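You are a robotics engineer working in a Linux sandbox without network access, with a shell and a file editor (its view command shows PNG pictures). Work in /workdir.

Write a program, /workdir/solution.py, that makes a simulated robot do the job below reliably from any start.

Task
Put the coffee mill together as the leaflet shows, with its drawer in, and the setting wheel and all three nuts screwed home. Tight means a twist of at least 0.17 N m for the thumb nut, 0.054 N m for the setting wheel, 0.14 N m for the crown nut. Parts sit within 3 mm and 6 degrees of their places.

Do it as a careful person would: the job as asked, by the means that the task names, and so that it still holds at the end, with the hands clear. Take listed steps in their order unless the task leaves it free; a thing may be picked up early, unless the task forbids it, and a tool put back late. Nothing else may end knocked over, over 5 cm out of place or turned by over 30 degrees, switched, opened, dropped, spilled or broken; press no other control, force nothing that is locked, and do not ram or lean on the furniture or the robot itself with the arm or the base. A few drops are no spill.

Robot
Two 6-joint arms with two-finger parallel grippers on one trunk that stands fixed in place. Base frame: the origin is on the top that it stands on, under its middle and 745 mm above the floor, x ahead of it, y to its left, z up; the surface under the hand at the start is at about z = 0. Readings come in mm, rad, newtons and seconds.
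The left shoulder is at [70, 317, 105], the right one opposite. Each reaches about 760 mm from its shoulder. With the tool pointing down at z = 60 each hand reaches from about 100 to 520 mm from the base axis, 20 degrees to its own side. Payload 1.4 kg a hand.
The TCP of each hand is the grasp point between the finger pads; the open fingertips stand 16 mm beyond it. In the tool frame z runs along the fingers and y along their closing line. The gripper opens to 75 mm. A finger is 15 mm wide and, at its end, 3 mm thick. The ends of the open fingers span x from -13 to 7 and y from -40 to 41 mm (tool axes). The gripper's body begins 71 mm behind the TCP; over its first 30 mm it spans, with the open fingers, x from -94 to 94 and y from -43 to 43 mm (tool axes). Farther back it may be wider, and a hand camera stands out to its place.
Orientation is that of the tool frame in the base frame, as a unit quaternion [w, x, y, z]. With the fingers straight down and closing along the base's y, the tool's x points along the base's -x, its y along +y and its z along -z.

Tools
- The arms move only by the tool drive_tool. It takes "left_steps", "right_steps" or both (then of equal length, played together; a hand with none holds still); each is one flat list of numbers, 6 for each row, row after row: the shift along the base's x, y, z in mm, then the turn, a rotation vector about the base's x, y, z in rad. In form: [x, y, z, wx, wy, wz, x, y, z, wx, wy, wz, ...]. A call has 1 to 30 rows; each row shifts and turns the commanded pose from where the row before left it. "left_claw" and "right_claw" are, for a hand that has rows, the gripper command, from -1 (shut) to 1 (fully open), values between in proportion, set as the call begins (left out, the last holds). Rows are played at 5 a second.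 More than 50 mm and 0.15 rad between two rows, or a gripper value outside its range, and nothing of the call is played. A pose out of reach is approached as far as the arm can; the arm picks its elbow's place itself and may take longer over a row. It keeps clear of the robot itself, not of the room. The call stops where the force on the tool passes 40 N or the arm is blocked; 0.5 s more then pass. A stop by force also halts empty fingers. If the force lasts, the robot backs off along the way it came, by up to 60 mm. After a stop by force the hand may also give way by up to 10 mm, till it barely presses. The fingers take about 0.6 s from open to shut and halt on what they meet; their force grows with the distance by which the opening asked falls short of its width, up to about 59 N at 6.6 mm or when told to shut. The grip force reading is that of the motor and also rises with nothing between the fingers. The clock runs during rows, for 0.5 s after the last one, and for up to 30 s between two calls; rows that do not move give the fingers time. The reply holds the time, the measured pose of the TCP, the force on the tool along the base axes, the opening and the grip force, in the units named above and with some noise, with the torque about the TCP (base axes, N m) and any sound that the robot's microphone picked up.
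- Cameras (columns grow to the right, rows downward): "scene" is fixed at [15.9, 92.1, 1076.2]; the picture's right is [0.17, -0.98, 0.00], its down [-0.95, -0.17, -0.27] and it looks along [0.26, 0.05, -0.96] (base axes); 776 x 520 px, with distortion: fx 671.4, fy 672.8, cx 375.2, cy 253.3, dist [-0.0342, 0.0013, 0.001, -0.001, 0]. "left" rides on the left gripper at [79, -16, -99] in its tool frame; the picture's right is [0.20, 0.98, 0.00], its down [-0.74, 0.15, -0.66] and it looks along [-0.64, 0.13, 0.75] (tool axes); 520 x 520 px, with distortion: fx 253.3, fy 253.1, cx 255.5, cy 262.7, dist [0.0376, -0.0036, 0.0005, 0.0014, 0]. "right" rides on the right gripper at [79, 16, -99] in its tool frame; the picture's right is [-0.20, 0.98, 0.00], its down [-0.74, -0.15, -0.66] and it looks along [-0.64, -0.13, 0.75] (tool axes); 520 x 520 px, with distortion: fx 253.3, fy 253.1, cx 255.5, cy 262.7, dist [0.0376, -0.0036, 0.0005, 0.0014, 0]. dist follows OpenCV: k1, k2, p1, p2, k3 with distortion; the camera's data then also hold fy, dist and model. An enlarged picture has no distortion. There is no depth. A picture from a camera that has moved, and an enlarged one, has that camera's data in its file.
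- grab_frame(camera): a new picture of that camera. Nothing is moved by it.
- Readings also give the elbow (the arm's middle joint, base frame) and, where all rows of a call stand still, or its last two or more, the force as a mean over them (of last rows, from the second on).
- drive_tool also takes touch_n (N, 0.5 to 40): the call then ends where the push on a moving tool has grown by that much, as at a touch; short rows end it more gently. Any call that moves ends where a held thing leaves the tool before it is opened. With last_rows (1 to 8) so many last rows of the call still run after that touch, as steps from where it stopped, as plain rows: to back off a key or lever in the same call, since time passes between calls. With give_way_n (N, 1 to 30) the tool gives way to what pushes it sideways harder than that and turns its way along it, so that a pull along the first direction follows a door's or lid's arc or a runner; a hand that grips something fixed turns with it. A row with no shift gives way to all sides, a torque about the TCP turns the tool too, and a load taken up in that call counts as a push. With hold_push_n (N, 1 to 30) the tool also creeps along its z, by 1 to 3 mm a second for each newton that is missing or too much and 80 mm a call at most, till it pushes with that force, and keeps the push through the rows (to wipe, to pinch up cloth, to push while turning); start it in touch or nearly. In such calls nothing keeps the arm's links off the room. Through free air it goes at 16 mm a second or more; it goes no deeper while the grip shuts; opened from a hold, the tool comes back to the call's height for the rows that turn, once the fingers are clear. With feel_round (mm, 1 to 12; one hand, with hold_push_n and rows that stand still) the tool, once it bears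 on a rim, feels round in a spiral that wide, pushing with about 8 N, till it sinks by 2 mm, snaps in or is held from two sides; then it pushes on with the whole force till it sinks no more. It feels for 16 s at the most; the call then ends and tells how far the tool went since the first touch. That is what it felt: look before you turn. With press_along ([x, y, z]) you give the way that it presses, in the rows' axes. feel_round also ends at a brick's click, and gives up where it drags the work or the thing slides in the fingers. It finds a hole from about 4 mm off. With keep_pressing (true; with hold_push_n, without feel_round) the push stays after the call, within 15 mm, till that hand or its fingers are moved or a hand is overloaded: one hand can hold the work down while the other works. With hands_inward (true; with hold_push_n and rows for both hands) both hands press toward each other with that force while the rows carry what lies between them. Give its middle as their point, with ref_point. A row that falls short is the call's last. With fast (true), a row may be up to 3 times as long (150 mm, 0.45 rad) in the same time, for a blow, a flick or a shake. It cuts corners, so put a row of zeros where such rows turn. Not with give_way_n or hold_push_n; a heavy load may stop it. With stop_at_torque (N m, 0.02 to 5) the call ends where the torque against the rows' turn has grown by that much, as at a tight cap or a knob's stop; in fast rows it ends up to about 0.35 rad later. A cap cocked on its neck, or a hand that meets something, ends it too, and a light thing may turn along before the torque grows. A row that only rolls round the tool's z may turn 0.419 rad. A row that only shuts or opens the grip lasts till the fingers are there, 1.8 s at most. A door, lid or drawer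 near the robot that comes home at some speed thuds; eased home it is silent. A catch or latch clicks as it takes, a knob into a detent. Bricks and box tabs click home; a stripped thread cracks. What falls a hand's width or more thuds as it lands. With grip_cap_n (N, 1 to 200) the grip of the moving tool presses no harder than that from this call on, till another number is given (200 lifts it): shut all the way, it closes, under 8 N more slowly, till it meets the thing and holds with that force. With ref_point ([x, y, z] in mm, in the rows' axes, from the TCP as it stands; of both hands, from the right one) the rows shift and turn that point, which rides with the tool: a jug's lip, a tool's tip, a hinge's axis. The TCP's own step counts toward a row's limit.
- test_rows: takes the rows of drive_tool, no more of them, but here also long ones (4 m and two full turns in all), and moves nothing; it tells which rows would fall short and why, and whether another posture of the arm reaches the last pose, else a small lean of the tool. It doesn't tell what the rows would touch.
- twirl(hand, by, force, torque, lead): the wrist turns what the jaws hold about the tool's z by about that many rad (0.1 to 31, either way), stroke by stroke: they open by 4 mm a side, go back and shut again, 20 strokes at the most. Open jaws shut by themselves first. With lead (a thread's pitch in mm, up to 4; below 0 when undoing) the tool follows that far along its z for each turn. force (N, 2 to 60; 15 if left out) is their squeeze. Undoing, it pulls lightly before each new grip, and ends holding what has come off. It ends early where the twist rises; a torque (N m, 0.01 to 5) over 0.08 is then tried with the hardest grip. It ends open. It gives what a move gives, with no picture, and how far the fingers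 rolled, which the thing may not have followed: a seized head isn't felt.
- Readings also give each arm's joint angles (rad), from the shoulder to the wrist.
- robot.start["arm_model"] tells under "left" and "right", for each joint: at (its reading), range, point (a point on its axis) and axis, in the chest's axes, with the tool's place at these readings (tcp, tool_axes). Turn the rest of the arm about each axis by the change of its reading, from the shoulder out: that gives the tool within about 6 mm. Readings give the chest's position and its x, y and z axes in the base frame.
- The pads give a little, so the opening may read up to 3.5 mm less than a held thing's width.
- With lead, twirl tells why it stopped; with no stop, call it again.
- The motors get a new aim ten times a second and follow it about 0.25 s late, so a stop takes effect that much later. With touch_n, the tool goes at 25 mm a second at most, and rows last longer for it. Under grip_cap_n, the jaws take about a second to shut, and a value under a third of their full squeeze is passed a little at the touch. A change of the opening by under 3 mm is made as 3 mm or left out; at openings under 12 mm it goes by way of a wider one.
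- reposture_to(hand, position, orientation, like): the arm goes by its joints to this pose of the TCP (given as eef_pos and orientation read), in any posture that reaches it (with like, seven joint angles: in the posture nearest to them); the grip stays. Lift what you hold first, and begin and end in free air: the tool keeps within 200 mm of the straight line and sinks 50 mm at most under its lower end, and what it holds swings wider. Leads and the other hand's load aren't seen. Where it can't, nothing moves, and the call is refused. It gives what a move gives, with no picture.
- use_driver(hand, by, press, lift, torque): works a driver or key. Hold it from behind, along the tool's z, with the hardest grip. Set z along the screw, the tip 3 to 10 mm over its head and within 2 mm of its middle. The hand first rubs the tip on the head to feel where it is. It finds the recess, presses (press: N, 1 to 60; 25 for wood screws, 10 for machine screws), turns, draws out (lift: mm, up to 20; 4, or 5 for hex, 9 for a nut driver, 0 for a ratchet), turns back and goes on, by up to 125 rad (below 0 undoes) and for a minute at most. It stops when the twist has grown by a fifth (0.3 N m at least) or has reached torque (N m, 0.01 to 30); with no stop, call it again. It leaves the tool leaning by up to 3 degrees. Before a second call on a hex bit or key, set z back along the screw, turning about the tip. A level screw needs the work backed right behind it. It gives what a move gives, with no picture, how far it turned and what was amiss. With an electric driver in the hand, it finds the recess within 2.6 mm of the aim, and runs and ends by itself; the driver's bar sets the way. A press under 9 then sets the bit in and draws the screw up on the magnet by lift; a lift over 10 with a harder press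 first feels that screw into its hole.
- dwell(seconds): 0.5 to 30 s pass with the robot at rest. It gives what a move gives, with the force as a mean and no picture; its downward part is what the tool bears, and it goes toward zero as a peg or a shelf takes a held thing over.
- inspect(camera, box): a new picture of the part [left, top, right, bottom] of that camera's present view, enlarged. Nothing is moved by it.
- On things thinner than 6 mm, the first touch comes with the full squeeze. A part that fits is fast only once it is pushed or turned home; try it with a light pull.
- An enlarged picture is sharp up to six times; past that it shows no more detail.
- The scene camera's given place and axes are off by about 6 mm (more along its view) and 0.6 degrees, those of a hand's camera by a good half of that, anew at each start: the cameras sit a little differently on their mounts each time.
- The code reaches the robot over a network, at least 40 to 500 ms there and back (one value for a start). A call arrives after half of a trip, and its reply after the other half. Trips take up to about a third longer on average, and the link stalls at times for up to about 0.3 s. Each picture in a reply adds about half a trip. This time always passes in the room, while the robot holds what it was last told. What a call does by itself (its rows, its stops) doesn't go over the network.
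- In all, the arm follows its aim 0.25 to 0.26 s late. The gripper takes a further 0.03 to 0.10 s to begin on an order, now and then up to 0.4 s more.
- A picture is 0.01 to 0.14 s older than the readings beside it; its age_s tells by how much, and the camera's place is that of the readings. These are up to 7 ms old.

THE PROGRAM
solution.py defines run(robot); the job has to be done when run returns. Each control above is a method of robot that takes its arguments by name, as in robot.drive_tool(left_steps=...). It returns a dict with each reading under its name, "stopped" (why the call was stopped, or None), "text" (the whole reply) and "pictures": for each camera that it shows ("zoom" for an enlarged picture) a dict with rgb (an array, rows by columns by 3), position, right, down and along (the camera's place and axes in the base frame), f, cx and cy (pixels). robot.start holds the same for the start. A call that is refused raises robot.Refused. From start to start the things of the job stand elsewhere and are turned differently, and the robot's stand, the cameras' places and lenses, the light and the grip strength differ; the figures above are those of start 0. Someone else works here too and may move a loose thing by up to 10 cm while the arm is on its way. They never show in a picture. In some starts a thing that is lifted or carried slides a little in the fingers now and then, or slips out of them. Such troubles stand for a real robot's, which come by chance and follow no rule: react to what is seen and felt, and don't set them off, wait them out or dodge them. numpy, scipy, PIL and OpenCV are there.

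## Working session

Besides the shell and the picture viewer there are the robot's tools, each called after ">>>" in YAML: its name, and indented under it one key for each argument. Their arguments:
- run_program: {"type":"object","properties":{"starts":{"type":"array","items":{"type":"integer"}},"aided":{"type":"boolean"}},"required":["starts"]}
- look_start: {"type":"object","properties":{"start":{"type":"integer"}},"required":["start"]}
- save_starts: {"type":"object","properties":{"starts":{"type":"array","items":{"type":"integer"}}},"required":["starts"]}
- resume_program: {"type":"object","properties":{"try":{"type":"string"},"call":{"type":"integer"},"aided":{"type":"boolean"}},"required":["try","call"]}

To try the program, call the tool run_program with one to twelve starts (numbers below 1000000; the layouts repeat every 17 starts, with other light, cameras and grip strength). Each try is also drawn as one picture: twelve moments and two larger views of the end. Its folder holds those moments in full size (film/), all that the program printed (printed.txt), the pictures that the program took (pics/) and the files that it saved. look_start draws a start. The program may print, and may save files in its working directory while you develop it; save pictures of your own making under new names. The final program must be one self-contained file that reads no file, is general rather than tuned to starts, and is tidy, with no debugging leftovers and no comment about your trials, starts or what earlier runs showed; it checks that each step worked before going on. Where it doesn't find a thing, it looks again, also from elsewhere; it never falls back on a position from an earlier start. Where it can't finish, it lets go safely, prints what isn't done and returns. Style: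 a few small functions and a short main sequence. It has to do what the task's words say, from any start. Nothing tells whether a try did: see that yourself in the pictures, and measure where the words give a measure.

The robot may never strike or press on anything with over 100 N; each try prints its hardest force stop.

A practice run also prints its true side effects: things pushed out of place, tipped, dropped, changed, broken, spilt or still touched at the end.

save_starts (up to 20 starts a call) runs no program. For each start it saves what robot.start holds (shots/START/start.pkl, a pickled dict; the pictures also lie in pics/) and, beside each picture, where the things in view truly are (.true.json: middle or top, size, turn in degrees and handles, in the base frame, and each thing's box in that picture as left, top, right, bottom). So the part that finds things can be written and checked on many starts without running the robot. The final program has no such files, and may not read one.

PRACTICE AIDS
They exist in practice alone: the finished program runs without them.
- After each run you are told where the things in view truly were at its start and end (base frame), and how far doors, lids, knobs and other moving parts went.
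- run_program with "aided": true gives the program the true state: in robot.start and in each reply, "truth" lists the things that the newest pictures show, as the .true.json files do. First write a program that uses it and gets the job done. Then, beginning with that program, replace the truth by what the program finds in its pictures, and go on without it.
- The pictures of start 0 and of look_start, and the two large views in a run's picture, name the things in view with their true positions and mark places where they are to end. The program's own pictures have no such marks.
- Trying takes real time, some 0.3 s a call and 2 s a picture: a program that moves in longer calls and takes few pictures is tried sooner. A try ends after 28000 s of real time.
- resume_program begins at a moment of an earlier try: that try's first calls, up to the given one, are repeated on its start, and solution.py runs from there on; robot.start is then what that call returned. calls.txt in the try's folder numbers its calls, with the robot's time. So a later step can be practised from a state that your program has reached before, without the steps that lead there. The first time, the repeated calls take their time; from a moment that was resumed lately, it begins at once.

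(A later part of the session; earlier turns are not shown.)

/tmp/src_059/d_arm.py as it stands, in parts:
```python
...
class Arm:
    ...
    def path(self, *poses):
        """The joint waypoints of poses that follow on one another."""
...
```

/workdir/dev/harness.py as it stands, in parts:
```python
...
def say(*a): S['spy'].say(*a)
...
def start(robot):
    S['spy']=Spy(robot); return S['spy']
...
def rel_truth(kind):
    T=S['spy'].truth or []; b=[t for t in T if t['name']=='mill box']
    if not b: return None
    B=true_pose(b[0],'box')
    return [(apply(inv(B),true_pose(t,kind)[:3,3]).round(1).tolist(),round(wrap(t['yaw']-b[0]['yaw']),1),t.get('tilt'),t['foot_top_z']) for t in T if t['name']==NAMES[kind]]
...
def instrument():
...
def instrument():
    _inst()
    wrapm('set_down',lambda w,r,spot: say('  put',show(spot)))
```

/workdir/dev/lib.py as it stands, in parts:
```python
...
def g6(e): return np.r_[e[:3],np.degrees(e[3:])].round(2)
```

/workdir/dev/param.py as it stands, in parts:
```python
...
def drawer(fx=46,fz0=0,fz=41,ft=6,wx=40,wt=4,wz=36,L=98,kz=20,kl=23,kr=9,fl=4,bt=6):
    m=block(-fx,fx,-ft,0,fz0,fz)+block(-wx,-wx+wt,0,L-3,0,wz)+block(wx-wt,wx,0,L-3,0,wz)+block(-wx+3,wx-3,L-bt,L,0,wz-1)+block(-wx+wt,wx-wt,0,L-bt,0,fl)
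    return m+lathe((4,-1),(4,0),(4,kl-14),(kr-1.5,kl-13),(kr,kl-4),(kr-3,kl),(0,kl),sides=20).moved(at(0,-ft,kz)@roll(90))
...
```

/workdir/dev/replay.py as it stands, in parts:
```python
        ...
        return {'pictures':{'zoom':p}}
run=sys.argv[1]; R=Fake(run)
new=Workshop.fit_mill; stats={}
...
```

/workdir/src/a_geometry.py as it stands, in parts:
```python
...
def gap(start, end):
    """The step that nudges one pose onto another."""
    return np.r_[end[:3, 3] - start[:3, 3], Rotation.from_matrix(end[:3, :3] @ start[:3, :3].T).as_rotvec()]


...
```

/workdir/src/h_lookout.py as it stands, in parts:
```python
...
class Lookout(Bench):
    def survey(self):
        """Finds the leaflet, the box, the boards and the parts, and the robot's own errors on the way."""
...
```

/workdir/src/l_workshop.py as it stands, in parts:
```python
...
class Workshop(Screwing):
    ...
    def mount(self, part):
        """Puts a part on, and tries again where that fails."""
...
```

```bash
cd /workdir && cat dev/harness.py && cat build.sh && cat dev/off.py
```

```text
from lib import *
import lib,time,traceback
from spy import Spy
S={}
def say(*a): S['spy'].say(*a)
def note(*a):
    with open('fits.txt','a') as f: print(f"[{S['spy'].n}]",*a,file=f)
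def caller(k=2):
    f=sys._getframe(k)
    while f.f_code.co_name[0]=='<' or f.f_code.co_name in('best_of','sought','g'): f=f.f_back
    return f.f_code.co_name
_fit=lib.fit
def logged_fit(views,guesses,others=(),*a,**k):
    v0=[v.pose for v in views]
    r=_fit(views,guesses,others,*a,**k)
    who=caller(); t=''
    for g in guesses:
        kind=[n for n,m in MESHES.items() if m is g.mesh]
        t+=f" {kind[0] if kind else '-'} {g.support:.2f}/{g.seen} "+(show(g.pose) if len(guesses)==1 else '')+str(g6(gap(g.first,g.pose)).round(1))
    note('  fit',who,[v.n for v in views],t,*([g6(gap(p,v.pose))[3:].round(1) for p,v in zip(v0,views)] if len(views)>1 else []))
    for v in views:
        if r.support>=getattr(v,'best',0)-.1*(len(views)>1):
            v.best=r.support
            cv2.imwrite(f'my/{v.n:04d}_fit.jpg',draw(v,[g.mesh.moved(g.pose) for g in guesses],others,None,col=(0,255,255) if r.support>.5 else (0,0,255),spacing=8))
    return r
lib.fit=logged_fit; fit=logged_fit
_look=Camera.enlarge
def look(self,*a,**k):
    v=_look(self,*a,**k); v.n=S['spy'].n; pickle.dump(v.pose,open(f'my/{v.n:04d}.pose','wb')); return v
Camera.enlarge=look
NAMES={'box':'mill box','drawer':'grounds drawer','seat':'burr seat','ring':'burr ring','spindle':'burr spindle','hopper':'bean hopper','pillar':'brass pillar','bridge':'bearing bridge','nut':'thumb nut','washer':'thrust washer','wheel':'setting wheel','crank':'mill crank','crown':'crown nut','board':'-'}
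def true_pose(t,kind):
    p=MESHES[kind].points; c=(p.min(0)+p.max(0))/2
    if kind=='spindle': c[2]-=5
    T=at(*t['centre'],t['yaw'])@at(*-c)
    if kind=='box': T[2,3]=0
    return T
def known(kind): return [t for t in S['spy'].seen.values() if t['name']==NAMES[kind]]
def truth_of(kind):
    return [(t['centre'],t['yaw'],t.get('tilt'),t['foot_top_z']) for t in S['spy'].truth or [] if t['name']==NAMES[kind]]
def error(p):
    c=[true_pose(t,p.kind) for t in S['spy'].truth or [] if t['name']==NAMES[p.kind]]
    if not c or p.pose is None: return '?'
    t=min((t for t in S['spy'].truth if t['name']==NAMES[p.kind]),key=lambda t:norm(t['centre']-p.pose[:3,3]))
    if tilt_of(p.pose)>20 or t.get('tilt',0)>20:
        d=apply(p.pose,p.mesh.middle()-[0,0,5*(p.kind=='spindle')])-t['centre']; e=tilt_of(p.pose)-t.get('tilt',0)
        return f"{d.round()} true tilt {t.get('tilt')}"+(' WRONG' if norm(d)>18 or (abs(e)>25 and not (p.kind in('pillar','wheel','washer','bridge') and abs(abs(e)-180)<25)) else '')
    T=min(c,key=lambda T:norm(gap(T,p.pose)[:3])); d=gap(T,p.pose)[:3].round().astype(int).tolist()
    y=wrap(yaw_of(p.pose)-yaw_of(T),p.symmetry) if p.symmetry>ROUND else 0
    return f"{d} {y:.0f}"+(' WRONG' if norm(np.array(d))>18 or abs(y)>10 else '')
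def start(robot):
    S['spy']=Spy(robot); return S['spy']
def save(w,tag,loud=True):
    r,w.link.robot=w.link.robot,None
    pickle.dump((w,S['spy'].n+S.get('base',0)),open(f'state_{tag}.pkl','wb')); w.link.robot=r; (say if loud else note)('saved',tag,'call',S['spy'].n+S.get('base',0))
def load_state(run,tag): return pickle.load(open(glob.glob(f'/workdir/runs/{run}*')[0]+f'/state_{tag}.pkl','rb'))
def restore(robot,run,tag):
    spy=start(robot); w,S['base']=load_state(run,tag); w.link.robot=spy
    if 'left_eef_pos' in robot.start: w.link.readings=robot.start
    else: spy.last=w.link.readings
    for p,q in zip(w.parts+[w.box]+w.boards,parts_in_order()+[Part('box','box')]+[Part('board','board')]*2): p.__dict__.update({k:v for k,v in q.__dict__.items() if k not in('pose','place','mate','origin')})
    return w
def rel_truth(kind):
    T=S['spy'].truth or []; b=[t for t in T if t['name']=='mill box']
    if not b: return None
    B=true_pose(b[0],'box')
    return [(apply(inv(B),true_pose(t,kind)[:3,3]).round(1).tolist(),round(wrap(t['yaw']-b[0]['yaw']),1),t.get('tilt'),t['foot_top_z']) for t in T if t['name']==NAMES[kind]]
def wrapm(name,after,cls=None):
    cls=cls or Workshop; f=getattr(cls,name)
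    def g(self,*a,**k):
        r=f(self,*a,**k); after(self,r,*a,**k); return r
    setattr(cls,name,g)
def trouble(name):
    f=getattr(Workshop,name)
    def g(w,*a):
        p=a[0] if a else None
        if name=='attach': say('==',p.name,f'cpu {time.process_time():.0f}'); S['spy'].current=NAMES[p.kind]
        try: r=f(w,*a)
        except Trouble as t:
            say('TROUBLE',t,[f.name for f in traceback.extract_tb(t.__traceback__)[1:] if f.name!='g'],truth_of(p.kind) if p else ''); raise
        if name=='attach': save(w,p.name.replace(' ','_'),False)
        return r
    setattr(Workshop,name,g)
def surveyed(w,r):
    say('cal',S['cal'].misses.round().astype(int),f'cpu {time.process_time():.0f}')
    for a,c in w.cameras.items(): note(a.side,np.degrees(a.offsets),g6(gap(at(*a.foot),a.base)),g6(gap(np.eye(4),c.mount)))
    save(w,'cal')
def instrument():
    wrapm('__init__',lambda c,r,*a: S.update(cal=c),Calibration)
    wrapm('survey',surveyed)
    wrapm('find_leaflet',lambda w,r,v: say('  leaflet',v.n,[m.points[4:8,:2].round().tolist() for m in r]))
    wrapm('identify',lambda w,r,p,views,*a: say('  found' if r else '  NOT found',p.name,[v.n for c,v in views],*([show(p.pose),error(p)] if r else [])))
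    wrapm('slide_box',lambda w,r,stand,arm,hold: say('  box',arm.side,show(stand),show(w.box.pose)))
    wrapm('take',lambda w,r,arm,p,hold,*a,**k: say('  took',arm.side,arm.opening(),'r',round(arm.distance(arm.pose())),'spin',round(arm.spin(arm.pose())),'hold',g6(gap(hold,w.hold)).round(0)))
    wrapm('tighten',lambda w,r,arm,p: say('  tighten',r,round(p.place[2,3],1),[t[1] for t in rel_truth(p.kind) or []],[t[1] for t in rel_truth('spindle') or []]))
    wrapm('turn_crank',lambda w,r,arm,p,*a: say('  crank',round(yaw_of(w.crank.place),1),rel_truth('crank')))
    wrapm('hold_crank',lambda w,r,arm,p: say('  knob',arm.opening()))
    wrapm('drawer_gap',lambda w,r,arm: say('  drawer out',round(r,1),rel_truth('drawer')))
    wrapm('rub',lambda w,r,s,k,*a: say('  rub',f'{k}@{s[2,3]:.0f}'))
    wrapm('withdraw',lambda w,r,arm,*a: note('  withdraw',arm.side,*a))
    wrapm('peck',lambda w,r,s,l: say('  peck',round(s[2,3],1)))
    wrapm('compare',lambda w,r,*a: note('    seen',f"({r[0,3]:.2f},{r[1,3]:.2f},{r[2,3]:.1f}) yaw {yaw_of(r):.1f} tilt {tilt_of(r):.1f}",*([w.load.mate.place[:3,3]] if w.load.mate else []),[t[:3] for t in rel_truth(w.load.kind) or []]))
    wrapm('examine',lambda w,r,arm,p: (say if caller(2) in('attach','is_on_mill') else note)('  sits',r,g6(gap(p.home,p.place)).round(1),[t[:3] for t in rel_truth(p.kind) or []]))
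    for name in ('attach','recover','survey'): trouble(name)
def force_drops(chances,seed,tilt=30):
    rng=np.random.default_rng(seed); done=set(); move=Workshop.move
    def g(w,arm,pose,*a,**k):
        if arm is w.holder and w.load.name not in done:
            done.add(w.load.name)
            if rng.random()<chances.get(w.load.kind,0):
                way=w.route(arm,pose)
                if w.clearance(arm,way)<ROOM: w.withdraw(w.other(arm))
                arm.follow(way[:max(1,int(rng.uniform(.1,.55)*(len(way)-3)))])
                with suppress(Trouble): arm.glide(at(z=15)@arm.pose()@pitch(-rng.uniform(0,tilt)))
                arm.grip(w.grip.open); arm.grip(0); say('  DROPPED',w.load.name,arm.pose()[:3,3].round())
                w.load.pose=arm.pose()@inv(w.hold) if False else w.load.pose
                raise Trouble('dropped')
        return move(w,arm,pose,*a,**k)
    Workshop.move=g
_inst=instrument
def instrument():
    _inst()
    wrapm('set_down',lambda w,r,spot: say('  put',show(spot)))
#!/bin/sh
# build.sh final|dev: writes solution.py
cd /workdir
if [ "$1" = final ]; then cat src/*.py > solution.py; else cp dev/dev_solution.py solution.py; fi
import os; os.environ['OPENBLAS_NUM_THREADS']='1'
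import sys,re; sys.path.insert(0,'/workdir/dev')
from lib import *
import lib
def state(run,tag):
    w,n=pickle.load(open(glob.glob(f'/workdir/runs/{run}*')[0]+f'/state_{tag}.pkl','rb'))
    for p,q in zip(w.parts+[w.box]+w.boards,parts_in_order()+[Part('box','box')]+[Part('board','board')]*2): p.__dict__.update({k:v for k,v in q.__dict__.items() if k not in('pose','place','mate','origin')})
    return w,n
def view(run,n):
    v=load(run,n); v.pose=pickle.load(open(glob.glob(f'/workdir/runs/{run}*')[0]+f'/my/{n:04d}.pose','rb')); return v
if __name__=='__main__':
  for s in range(136,148):
    run=f'051_start{s}'; w,n=state(run,'cal')
    L=[re.search(r'board \[([\d, ]+)\] \(([-\d.]+),([-\d.]+),[-\d.]+ yaw ([-\d.]+)',l) for l in open(f'runs/{run}/out.txt') if 'found' in l and 'board' in l and 'NOT' not in l]
    for p in w.parts: p.pose=None
    o=''
    for k in (0,1):
        T=at(float(L[k][2]),float(L[k][3]),0,float(L[k][4])); v=view(run,int(L[k+2][1])); w.link.readings.update(v.p['read']); b=w.boards[k]; fin=b.pose
        for first in (T,T@at(yaw=90)):
            g=w.locate(v,b,[first,first@at(yaw=90)],35); o+=f' | {g.support:.2f} {gap(fin,g.pose)[:2].round()} {wrap(yaw_of(g.pose)-yaw_of(fin),180):.0f}'
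    print(s,o,flush=True)
def raw(run,call):
    """the zoom picture of a call of an unlogged run, with its given pose"""
    d=glob.glob(f'/workdir/runs/{run}*')[0]
    ins=[int(l.split()[0]) for l in open(d+'/calls.txt') if l.split()[3]=='inspect']
    P=sorted(glob.glob(d+'/pics/*_zoom.png'),key=lambda p:int(re.search(r'(\d+)_zoom',p)[1]))
    p=P[ins.index(call)]; j=json.load(open(p[:-3]+'json')); j['rgb']=cv2.imread(p)[...,::-1].copy()
    return View(j,Camera.pose_of(j))
```

```bash
cd /workdir && grep -n -i "drawer" src/b_models.py src/c_vision.py src/d_arm.py | head -20; sed -n '/def drawer/,/^$/p' src/b_models.py; cat runs/059_start189/printed.txt; sed -n 295,312p runs/059_start189/calls.txt | cut -c1-200
```

```text
src/b_models.py:17:    "drawer": block(-45.8, 45.8, -5.3, 0, 0.6, 40.5) + block(-39.8, -36, 0, 97.7, 0, 34.1) + block(36, 39.8, 0, 97.7, 0, 34.1)
src/b_models.py:42:TINTS = {"box": (0.48, -0.31, 4), "drawer": (0.3, -0.43, 4.6), "seat": (-0.47, -0.27, 4.4), "ring": (0, -0.03, 4.3),
src/b_models.py:47:SYMMETRY, ROUND = {"box": 360, "drawer": 360, "crank": 360, "seat": 180, "bridge": 180, "board": 180}, 30
Trouble with the spindle: the spindle isn't seen between the fingers.
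Trouble with the spindle: the spindle isn't seen between the fingers.
Trouble with the spindle: the spindle isn't seen between the fingers.
Trouble with the spindle: the spindle isn't seen between the fingers.
Trouble with the spindle: the spindle isn't seen between the fingers.
Trouble with the spindle: the spindle isn't seen between the fingers.
Trouble with the spindle: the spindle isn't seen between the fingers.
Stopped: the spindle couldn't be put on. Not done: spindle, hopper, first pillar, second pillar, bridge, first thumb nut, second thumb nut, thrust washer, setting wheel, crank, crown nut.
295 528.1 s drive_tool
296 528.3 s inspect
297 530.3 s drive_tool
298 531.2 s drive_tool
299 532.1 s drive_tool
300 533.1 s drive_tool
301 534.2 s drive_tool
302 534.4 s inspect
303 536.1 s drive_tool
304 537.2 s drive_tool
305 540.0 s drive_tool
306 543.2 s drive_tool
307 543.4 s inspect
308 552.6 s inspect
309 553.3 s inspect
310 554.9 s drive_tool
311 555.9 s drive_tool
312 558.5 s drive_tool
```

```bash
cd /workdir && sed -n 17,20p src/b_models.py && sed 's|^run=sys.argv\[1\]; R=Fake(run)|run=sys.argv[1]; R=Fake(run); GRIPS["drawer"]=Grip((0,-22,19),18,(90,),(25,15))|' dev/replay.py > /tmp/replay_old.py && (timeout 100 python /tmp/replay_old.py 058_start184 drawer & timeout 100 python dev/replay.py 058_start184 drawer | sed 's/^/NEW /'; wait)
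```

```text
    "drawer": block(-45.8, 45.8, -5.3, 0, 0.6, 40.5) + block(-39.8, -36, 0, 97.7, 0, 34.1) + block(36, 39.8, 0, 97.7, 0, 34.1)
    + block(-37, 37, 97.2, 102.2, 0, 33.6) + block(-36, 36, 0, 97.2, 0, 3.3)
    + lathe((4, -1), (4, 0), (4, 6.5), (7.5, 7.5), (9, 16.5), (6, 20.2), (0, 20.2), sides=20).moved(
        at(0, -5.3, 21.2) @ roll(90)),
058_start184 drawer ok [10, 0, 0]
NEW 058_start184 drawer Trouble("the drawer isn't seen between the fingers") [3, 3, 0]
```

```bash
cd /workdir && cat dev/dev_solution.py; grep -n "grounds drawer\|==\|took\|TROUBLE" runs/058_start184/out.txt | head -12
```

```text
import os; os.environ['OPENBLAS_NUM_THREADS']='1'
import sys; sys.path.insert(0,'/workdir/dev')
from harness import *
cv2.setNumThreads(1)
def run(robot):
    instrument()
    try: lib.run(start(robot))
    except SystemExit: pass
    except Exception: say(traceback.format_exc())
23:[103 t=247] == drawer cpu 75
26:[127 t=295]   took left 16.7 r 249 spin 74 hold [ 0.  0. -1.  0.  0.  0.]
29:[164 t=331] == burr seat cpu 82
34:[204 t=394]   took left 61.6 r 172 spin 37 hold [ 1. -0. -2.  0.  0. -0.]
36:[245 t=427] == burr ring cpu 91
37:[253 t=439]   took left 51.1 r 320 spin 3 hold [-0. -0.  1.  1.  0. -0.]
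39:[277 t=462] == spindle cpu 95
40:[286 t=473]   took left 9.2 r 291 spin 11 hold [-0. -0. -1.  1. -0. -0.]
42:[305 t=489] == hopper cpu 99
43:[314 t=501]   took right 2.8 r 258 spin 13 hold [ 0. -1. -0. -1. -2. -4.]
45:[341 t=529] == first pillar cpu 105
46:[350 t=540]   took left 12.2 r 356 spin 10 hold [-0.  0. -3.  1.  0. -0.]
```

```bash
cd /workdir && cat > dev/dev_solution.py <<'EOF'
import os; os.environ['OPENBLAS_NUM_THREADS']='1'
import sys; sys.path.insert(0,'/workdir/dev')
from harness import *
cv2.setNumThreads(1)
def run(robot):
    instrument()
    try:
        w=Workshop(start(robot)); w.survey(); w.mount(w.drawer); say('drawer',g6(gap(w.drawer.home,w.drawer.place)).round(1),rel_truth('drawer'))
    except Exception: say(traceback.format_exc())
EOF
./build.sh dev
```

```text
(no output)
```

>>> run_program:
  starts: [197,200,183]
  aided: true

```text
start 197: the program ran to its end; ended at 539 s after 283 calls; force stops 0; side effects: none; picture: runs/060_start197/film.png
truly, at the start (base frame, mm): mill box middle [219.0, 204.0, 69.0], turned -73.0 degrees; grounds drawer middle [189.0, 539.0, 29.0], turned -93.0 degrees; burr seat middle [188.0, 404.0, 21.0], turned -3.0 degrees; burr ring middle [324.0, 465.0, 18.0], turned -93.0 degrees; burr spindle middle [325.0, 389.0, 64.0], turned -93.0 degrees; bean hopper middle [335.0, -199.0, 24.0], turned -88.0 degrees; brass pillar middle [335.0, 566.0, 33.0], turned -93.0 degrees; brass pillar middle [332.0, 521.0, 33.0], turned -93.0 degrees; bearing bridge middle [302.0, -110.0, 19.0], turned 2.0 degrees; thrust washer middle [167.0, -114.0, 18.0], turned -88.0 degrees; mill crank middle [239.0, -49.0, 34.0], turned 2.0 degrees; thumb nut middle [154.0, -175.0, 14.0], turned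 -88.0 degrees; thumb nut middle [156.0, -230.0, 14.0], turned -88.0 degrees; setting wheel middle [219.0, -167.0, 13.0], turned -88.0 degrees; crown nut middle [221.0, -227.0, 17.0], turned -88.0 degrees; burr board middle [250.0, 473.0, 11.0], turned -93.0 degrees
truly, at the end (base frame, mm): mill box middle [319.0, 75.0, 69.0], turned -171.0 degrees; grounds drawer middle [316.0, 91.0, 31.0], turned -170.0 degrees; burr seat middle [188.0, 404.0, 21.0], turned -3.0 degrees; burr ring middle [324.0, 465.0, 18.0], turned -93.0 degrees; burr spindle middle [325.0, 389.0, 64.0], turned -93.0 degrees; bean hopper middle [335.0, -199.0, 24.0], turned -88.0 degrees; brass pillar middle [335.0, 566.0, 33.0], turned -93.0 degrees; brass pillar middle [332.0, 521.0, 33.0], turned -93.0 degrees; thrust washer middle [167.0, -114.0, 18.0], turned -88.0 degrees; mill crank middle [239.0, -49.0, 34.0], turned 2.0 degrees; thumb nut middle [154.0, -175.0, 14.0], turned -88.0 degrees; setting wheel middle [219.0, -168.0, 13.0], turned -88.0 degrees; leaflet middle [515.0, 180.0, 133.0], turned -90.0 degrees; crank board middle [253.0, -136.0, 8.0], turned -88.0 degrees; burr board middle [250.0, 473.0, 11.0], turned -93.0 degrees; yellow t-shirt middle [504.0, 528.0, 32.0], its own corners (two of the hem, then the upper outer ends) [[469.0, 524.0, 2.0], [501.0, 511.0, 1.0], [564.0, 443.0, 1.0], [479.0, 626.0, 5.0]], the middle of its top edge [545.0, 551.0, 2.0], 19% lying open
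Trouble with the drawer: the box isn't where it was.

start 200: the program ran to its end; ended at 321 s after 177 calls; force stops 0; side effects: none; picture: runs/060_start200/film.png
truly, at the start (base frame, mm): mill box middle [350.0, -71.0, 69.0], turned -81.0 degrees; grounds drawer middle [282.0, 305.0, 29.0], turned -97.0 degrees; burr seat middle [271.0, 171.0, 21.0], turned -7.0 degrees; burr ring middle [412.0, 222.0, 18.0], turned -97.0 degrees; burr spindle middle [407.0, 146.0, 64.0], turned -97.0 degrees; bean hopper middle [424.0, -389.0, 24.0], turned -85.0 degrees; brass pillar middle [430.0, 323.0, 33.0], turned -97.0 degrees; brass pillar middle [424.0, 277.0, 33.0], turned -97.0 degrees; bearing bridge middle [386.0, -302.0, 19.0], turned 5.0 degrees; thrust washer middle [252.0, -313.0, 18.0], turned -85.0 degrees; mill crank middle [320.0, -244.0, 34.0], turned 5.0 degrees; setting wheel middle [306.0, -364.0, 13.0], turned -85.0 degrees; crown nut middle [311.0, -424.0, 17.0], turned -85.0 degrees; crank board middle [339.0, -331.0, 8.0], turned -85.0 degrees; burr board middle [338.0, 235.0, 11.0], turned -97.0 degrees; yellow t-shirt middle [604.0, 328.0, 32.0], its own corners (two of the hem, then the upper outer ends) [[569.0, 324.0, 2.0], [601.0, 311.0, 1.0], [664.0, 243.0, 1.0], [579.0, 426.0, 5.0]], the middle of its top edge [645.0, 351.0, 2.0], 19% lying open
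truly, at the end (base frame, mm): mill box middle [338.0, -73.0, 69.0], turned -118.0 degrees; grounds drawer middle [325.0, -67.0, 31.0], turned -118.0 degrees; burr seat middle [271.0, 171.0, 21.0], turned -7.0 degrees; burr ring middle [412.0, 222.0, 18.0], turned -97.0 degrees; burr spindle middle [407.0, 146.0, 64.0], turned -97.0 degrees; bean hopper middle [424.0, -389.0, 24.0], turned -85.0 degrees; brass pillar middle [430.0, 323.0, 33.0], turned -97.0 degrees; brass pillar middle [424.0, 277.0, 33.0], turned -97.0 degrees; bearing bridge middle [386.0, -302.0, 19.0], turned 5.0 degrees; thrust washer middle [252.0, -313.0, 18.0], turned -85.0 degrees; mill crank middle [320.0, -244.0, 34.0], turned 5.0 degrees; thumb nut middle [242.0, -374.0, 14.0], turned -85.0 degrees; thumb nut middle [246.0, -429.0, 14.0], turned -85.0 degrees; setting wheel middle [306.0, -364.0, 13.0], turned -85.0 degrees; crown nut middle [311.0, -424.0, 17.0], turned -85.0 degrees; crank board middle [339.0, -331.0, 8.0], turned -85.0 degrees

start 183: the program ran to its end; ended at 317 s after 168 calls; force stops 0; side effects: none; picture: runs/060_start183/film.png
truly, at the start (base frame, mm): mill box middle [350.0, -71.0, 69.0], turned -81.0 degrees; grounds drawer middle [282.0, 305.0, 29.0], turned -97.0 degrees; burr seat middle [271.0, 171.0, 21.0], turned -7.0 degrees; burr ring middle [412.0, 222.0, 18.0], turned -97.0 degrees; burr spindle middle [407.0, 146.0, 64.0], turned -97.0 degrees; bean hopper middle [424.0, -389.0, 24.0], turned -85.0 degrees; brass pillar middle [430.0, 323.0, 33.0], turned -97.0 degrees; brass pillar middle [424.0, 277.0, 33.0], turned -97.0 degrees; bearing bridge middle [386.0, -302.0, 19.0], turned 5.0 degrees; thrust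 washer middle [252.0, -313.0, 18.0], turned -85.0 degrees; mill crank middle [320.0, -244.0, 34.0], turned 5.0 degrees; thumb nut middle [242.0, -374.0, 14.0], turned -85.0 degrees; setting wheel middle [306.0, -364.0, 13.0], turned -85.0 degrees; crown nut middle [311.0, -424.0, 17.0], turned -85.0 degrees; crank board middle [339.0, -331.0, 8.0], turned -85.0 degrees; burr board middle [338.0, 235.0, 11.0], turned -97.0 degrees
truly, at the end (base frame, mm): mill box middle [336.0, -78.0, 69.0], turned -118.0 degrees; grounds drawer middle [323.0, -70.0, 31.0], turned -118.0 degrees; burr seat middle [271.0, 171.0, 21.0], turned -7.0 degrees; burr ring middle [412.0, 222.0, 18.0], turned -97.0 degrees; burr spindle middle [407.0, 146.0, 64.0], turned -97.0 degrees; bean hopper middle [424.0, -389.0, 24.0], turned -85.0 degrees; brass pillar middle [430.0, 323.0, 33.0], turned -97.0 degrees; brass pillar middle [424.0, 277.0, 33.0], turned -97.0 degrees; bearing bridge middle [386.0, -302.0, 19.0], turned 5.0 degrees; mill crank middle [320.0, -244.0, 34.0], turned 5.0 degrees; thumb nut middle [242.0, -374.0, 14.0], turned -85.0 degrees; thumb nut middle [246.0, -429.0, 14.0], turned -85.0 degrees; setting wheel middle [306.0, -364.0, 13.0], turned -85.0 degrees; crown nut middle [311.0, -424.0, 17.0], turned -85.0 degrees; crank board middle [339.0, -331.0, 8.0], turned -85.0 degrees; burr board middle [338.0, 235.0, 11.0], turned -97.0 degrees
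```

```bash
cd /workdir && ./build.sh final && for s in 197 200 183; do echo "--- $s"; sed -n '/== drawer/,$p' runs/060_start$s/out.txt | cut -c1-230; done
```

```text
--- 197
[152 t=287] == drawer cpu 93
[161 t=359]    MOVED mill box [219. 204.  69.] [290. 123.  69.] -143.0 0
[162 t=360]    MOVED mill box [290. 123.  69.] [302. 108.  69.] -144.0 0
[163 t=361]    MOVED mill box [302. 108.  69.] [315.  90.  69.] -144.0 0
[169 t=366] TROUBLE the box isn't where it was ['attach', 'slide_in', 'make_way', 'move_box', 'slide_box', 'sight'] [([189.0, 539.0, 29.0], -93.0, 0, [8.0, 49.0])]
[175 t=374]   found box [173] (319.1,78.8,-0.2 yaw -143.2 tilt 0.0) [-2, -4, 0] 1
[179 t=388]   found drawer [178] (145.1,539.6,7.8 yaw -92.7 tilt 0.0) [-6, -1, -1] 0
[182 t=393]   found drawer [181] (144.1,540.3,8.5 yaw -92.9 tilt 0.0) [-7, -1, 0] 0
[182 t=393] == drawer cpu 104
[191 t=421]    MOVED mill box [316.  90.  69.] [286. 105.  69.] -167.0 0
[198 t=428]   box left (275.0,105.0,0.0 yaw -170.0 tilt 0.0) (280.2,98.4,-0.2 yaw -170.1 tilt 0.0)
[207 t=447]    MOVED mill box [282. 110.  69.] [310.  94.  69.] -170.0 0
[214 t=454]   box left (320.0,75.0,0.0 yaw -170.0 tilt 0.0) (314.5,79.2,-0.4 yaw -170.0 tilt 0.0)
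[223 t=471]   took left 16.8 r 245 spin 79 hold [ 0. -0.  0.  1.  0.  0.]
[283 t=538]   sits True [ 0.3 -3.3  0.   0.   0.   0.2] [([1.1, -63.1, 10.8], 1.0, 0)]
[283 t=538] drawer [ 0.3 -3.3  0.   0.   0.   0.2] [([1.1, -63.1, 10.8], 1.0, 0, [10.0, 51.0])]
--- 200
[96 t=225] == drawer cpu 69
[104 t=237]   took left 3.1 r 239 spin 1 hold [ 0.  0. -2. -0. -0.  0.]
[110 t=245]   put (285.0,435.0,0.0 yaw -90.0 tilt 0.0)
[120 t=266]    MOVED mill box [350. -71.  69.] [333. -66.  69.] -114.0 0
[127 t=272]   box right (335.0,-75.0,0.0 yaw -120.0 tilt 0.0) (346.1,-69.6,-2.8 yaw -118.1 tilt 0.0)
[136 t=282]   took left 16.6 r 234 spin 35 hold [ 0. -1. -2.  0. -0.  0.]
[174 t=320]    >> drive_tool None left hand out of reach, approached as far as the arm can: row 1 (row 1: the arm can't take that pose from this posture; short by 0.0 mm and 0.052 rad)
[177 t=321]   sits True [ 1.  -1.2  0.   0.   0.  -0.6] [([0.8, -61.1, 10.8], 0.0, 0)]
[177 t=321] drawer [ 1.  -1.2  0.   0.   0.  -0.6] [([0.8, -61.1, 10.8], 0.0, 0, [10.0, 51.0])]
--- 183
[94 t=223] == drawer cpu 63
[102 t=235]   took left 3.2 r 237 spin 0 hold [ 0.  1. -1. -0. -0.  0.]
[108 t=244]   put (285.0,435.0,0.0 yaw -90.0 tilt 0.0)
[117 t=265]    MOVED mill box [350. -71.  69.] [332. -71.  69.] -115.0 0
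[124 t=271]   box right (335.0,-75.0,0.0 yaw -120.0 tilt 0.0) (342.8,-73.4,-0.0 yaw -118.7 tilt 0.0)
[132 t=280]   took left 16.7 r 237 spin 34 hold [ 0.  0. -1.  0.  0.  1.]
[168 t=317]   sits True [-0.4 -2.4  0.   0.   0.  -0.2] [([-1.0, -62.1, 10.8], 0.0, 0)]
[168 t=317] drawer [-0.4 -2.4  0.   0.   0.  -0.2] [([-1.0, -62.1, 10.8], 0.0, 0, [10.0, 51.0])]
```

```bash
cd /workdir && ./build.sh final && python -c "import solution; print('ok')" && head -12 solution.py && cp solution.py /tmp/final_061.py && rm -rf /tmp/src_061 && cp -r src /tmp/src_061
```

```text
ok
"""Assembles the coffee mill in the order of its leaflet.

The arms' readings are a few degrees off, so everything is placed by sight: models of the parts are fitted to the
edges in the pictures, and the held part is steered until it lies over its place. Lengths are in mm.
"""
from collections import namedtuple
from contextlib import suppress
from copy import copy
from itertools import product, starmap

import cv2
import numpy as np
```

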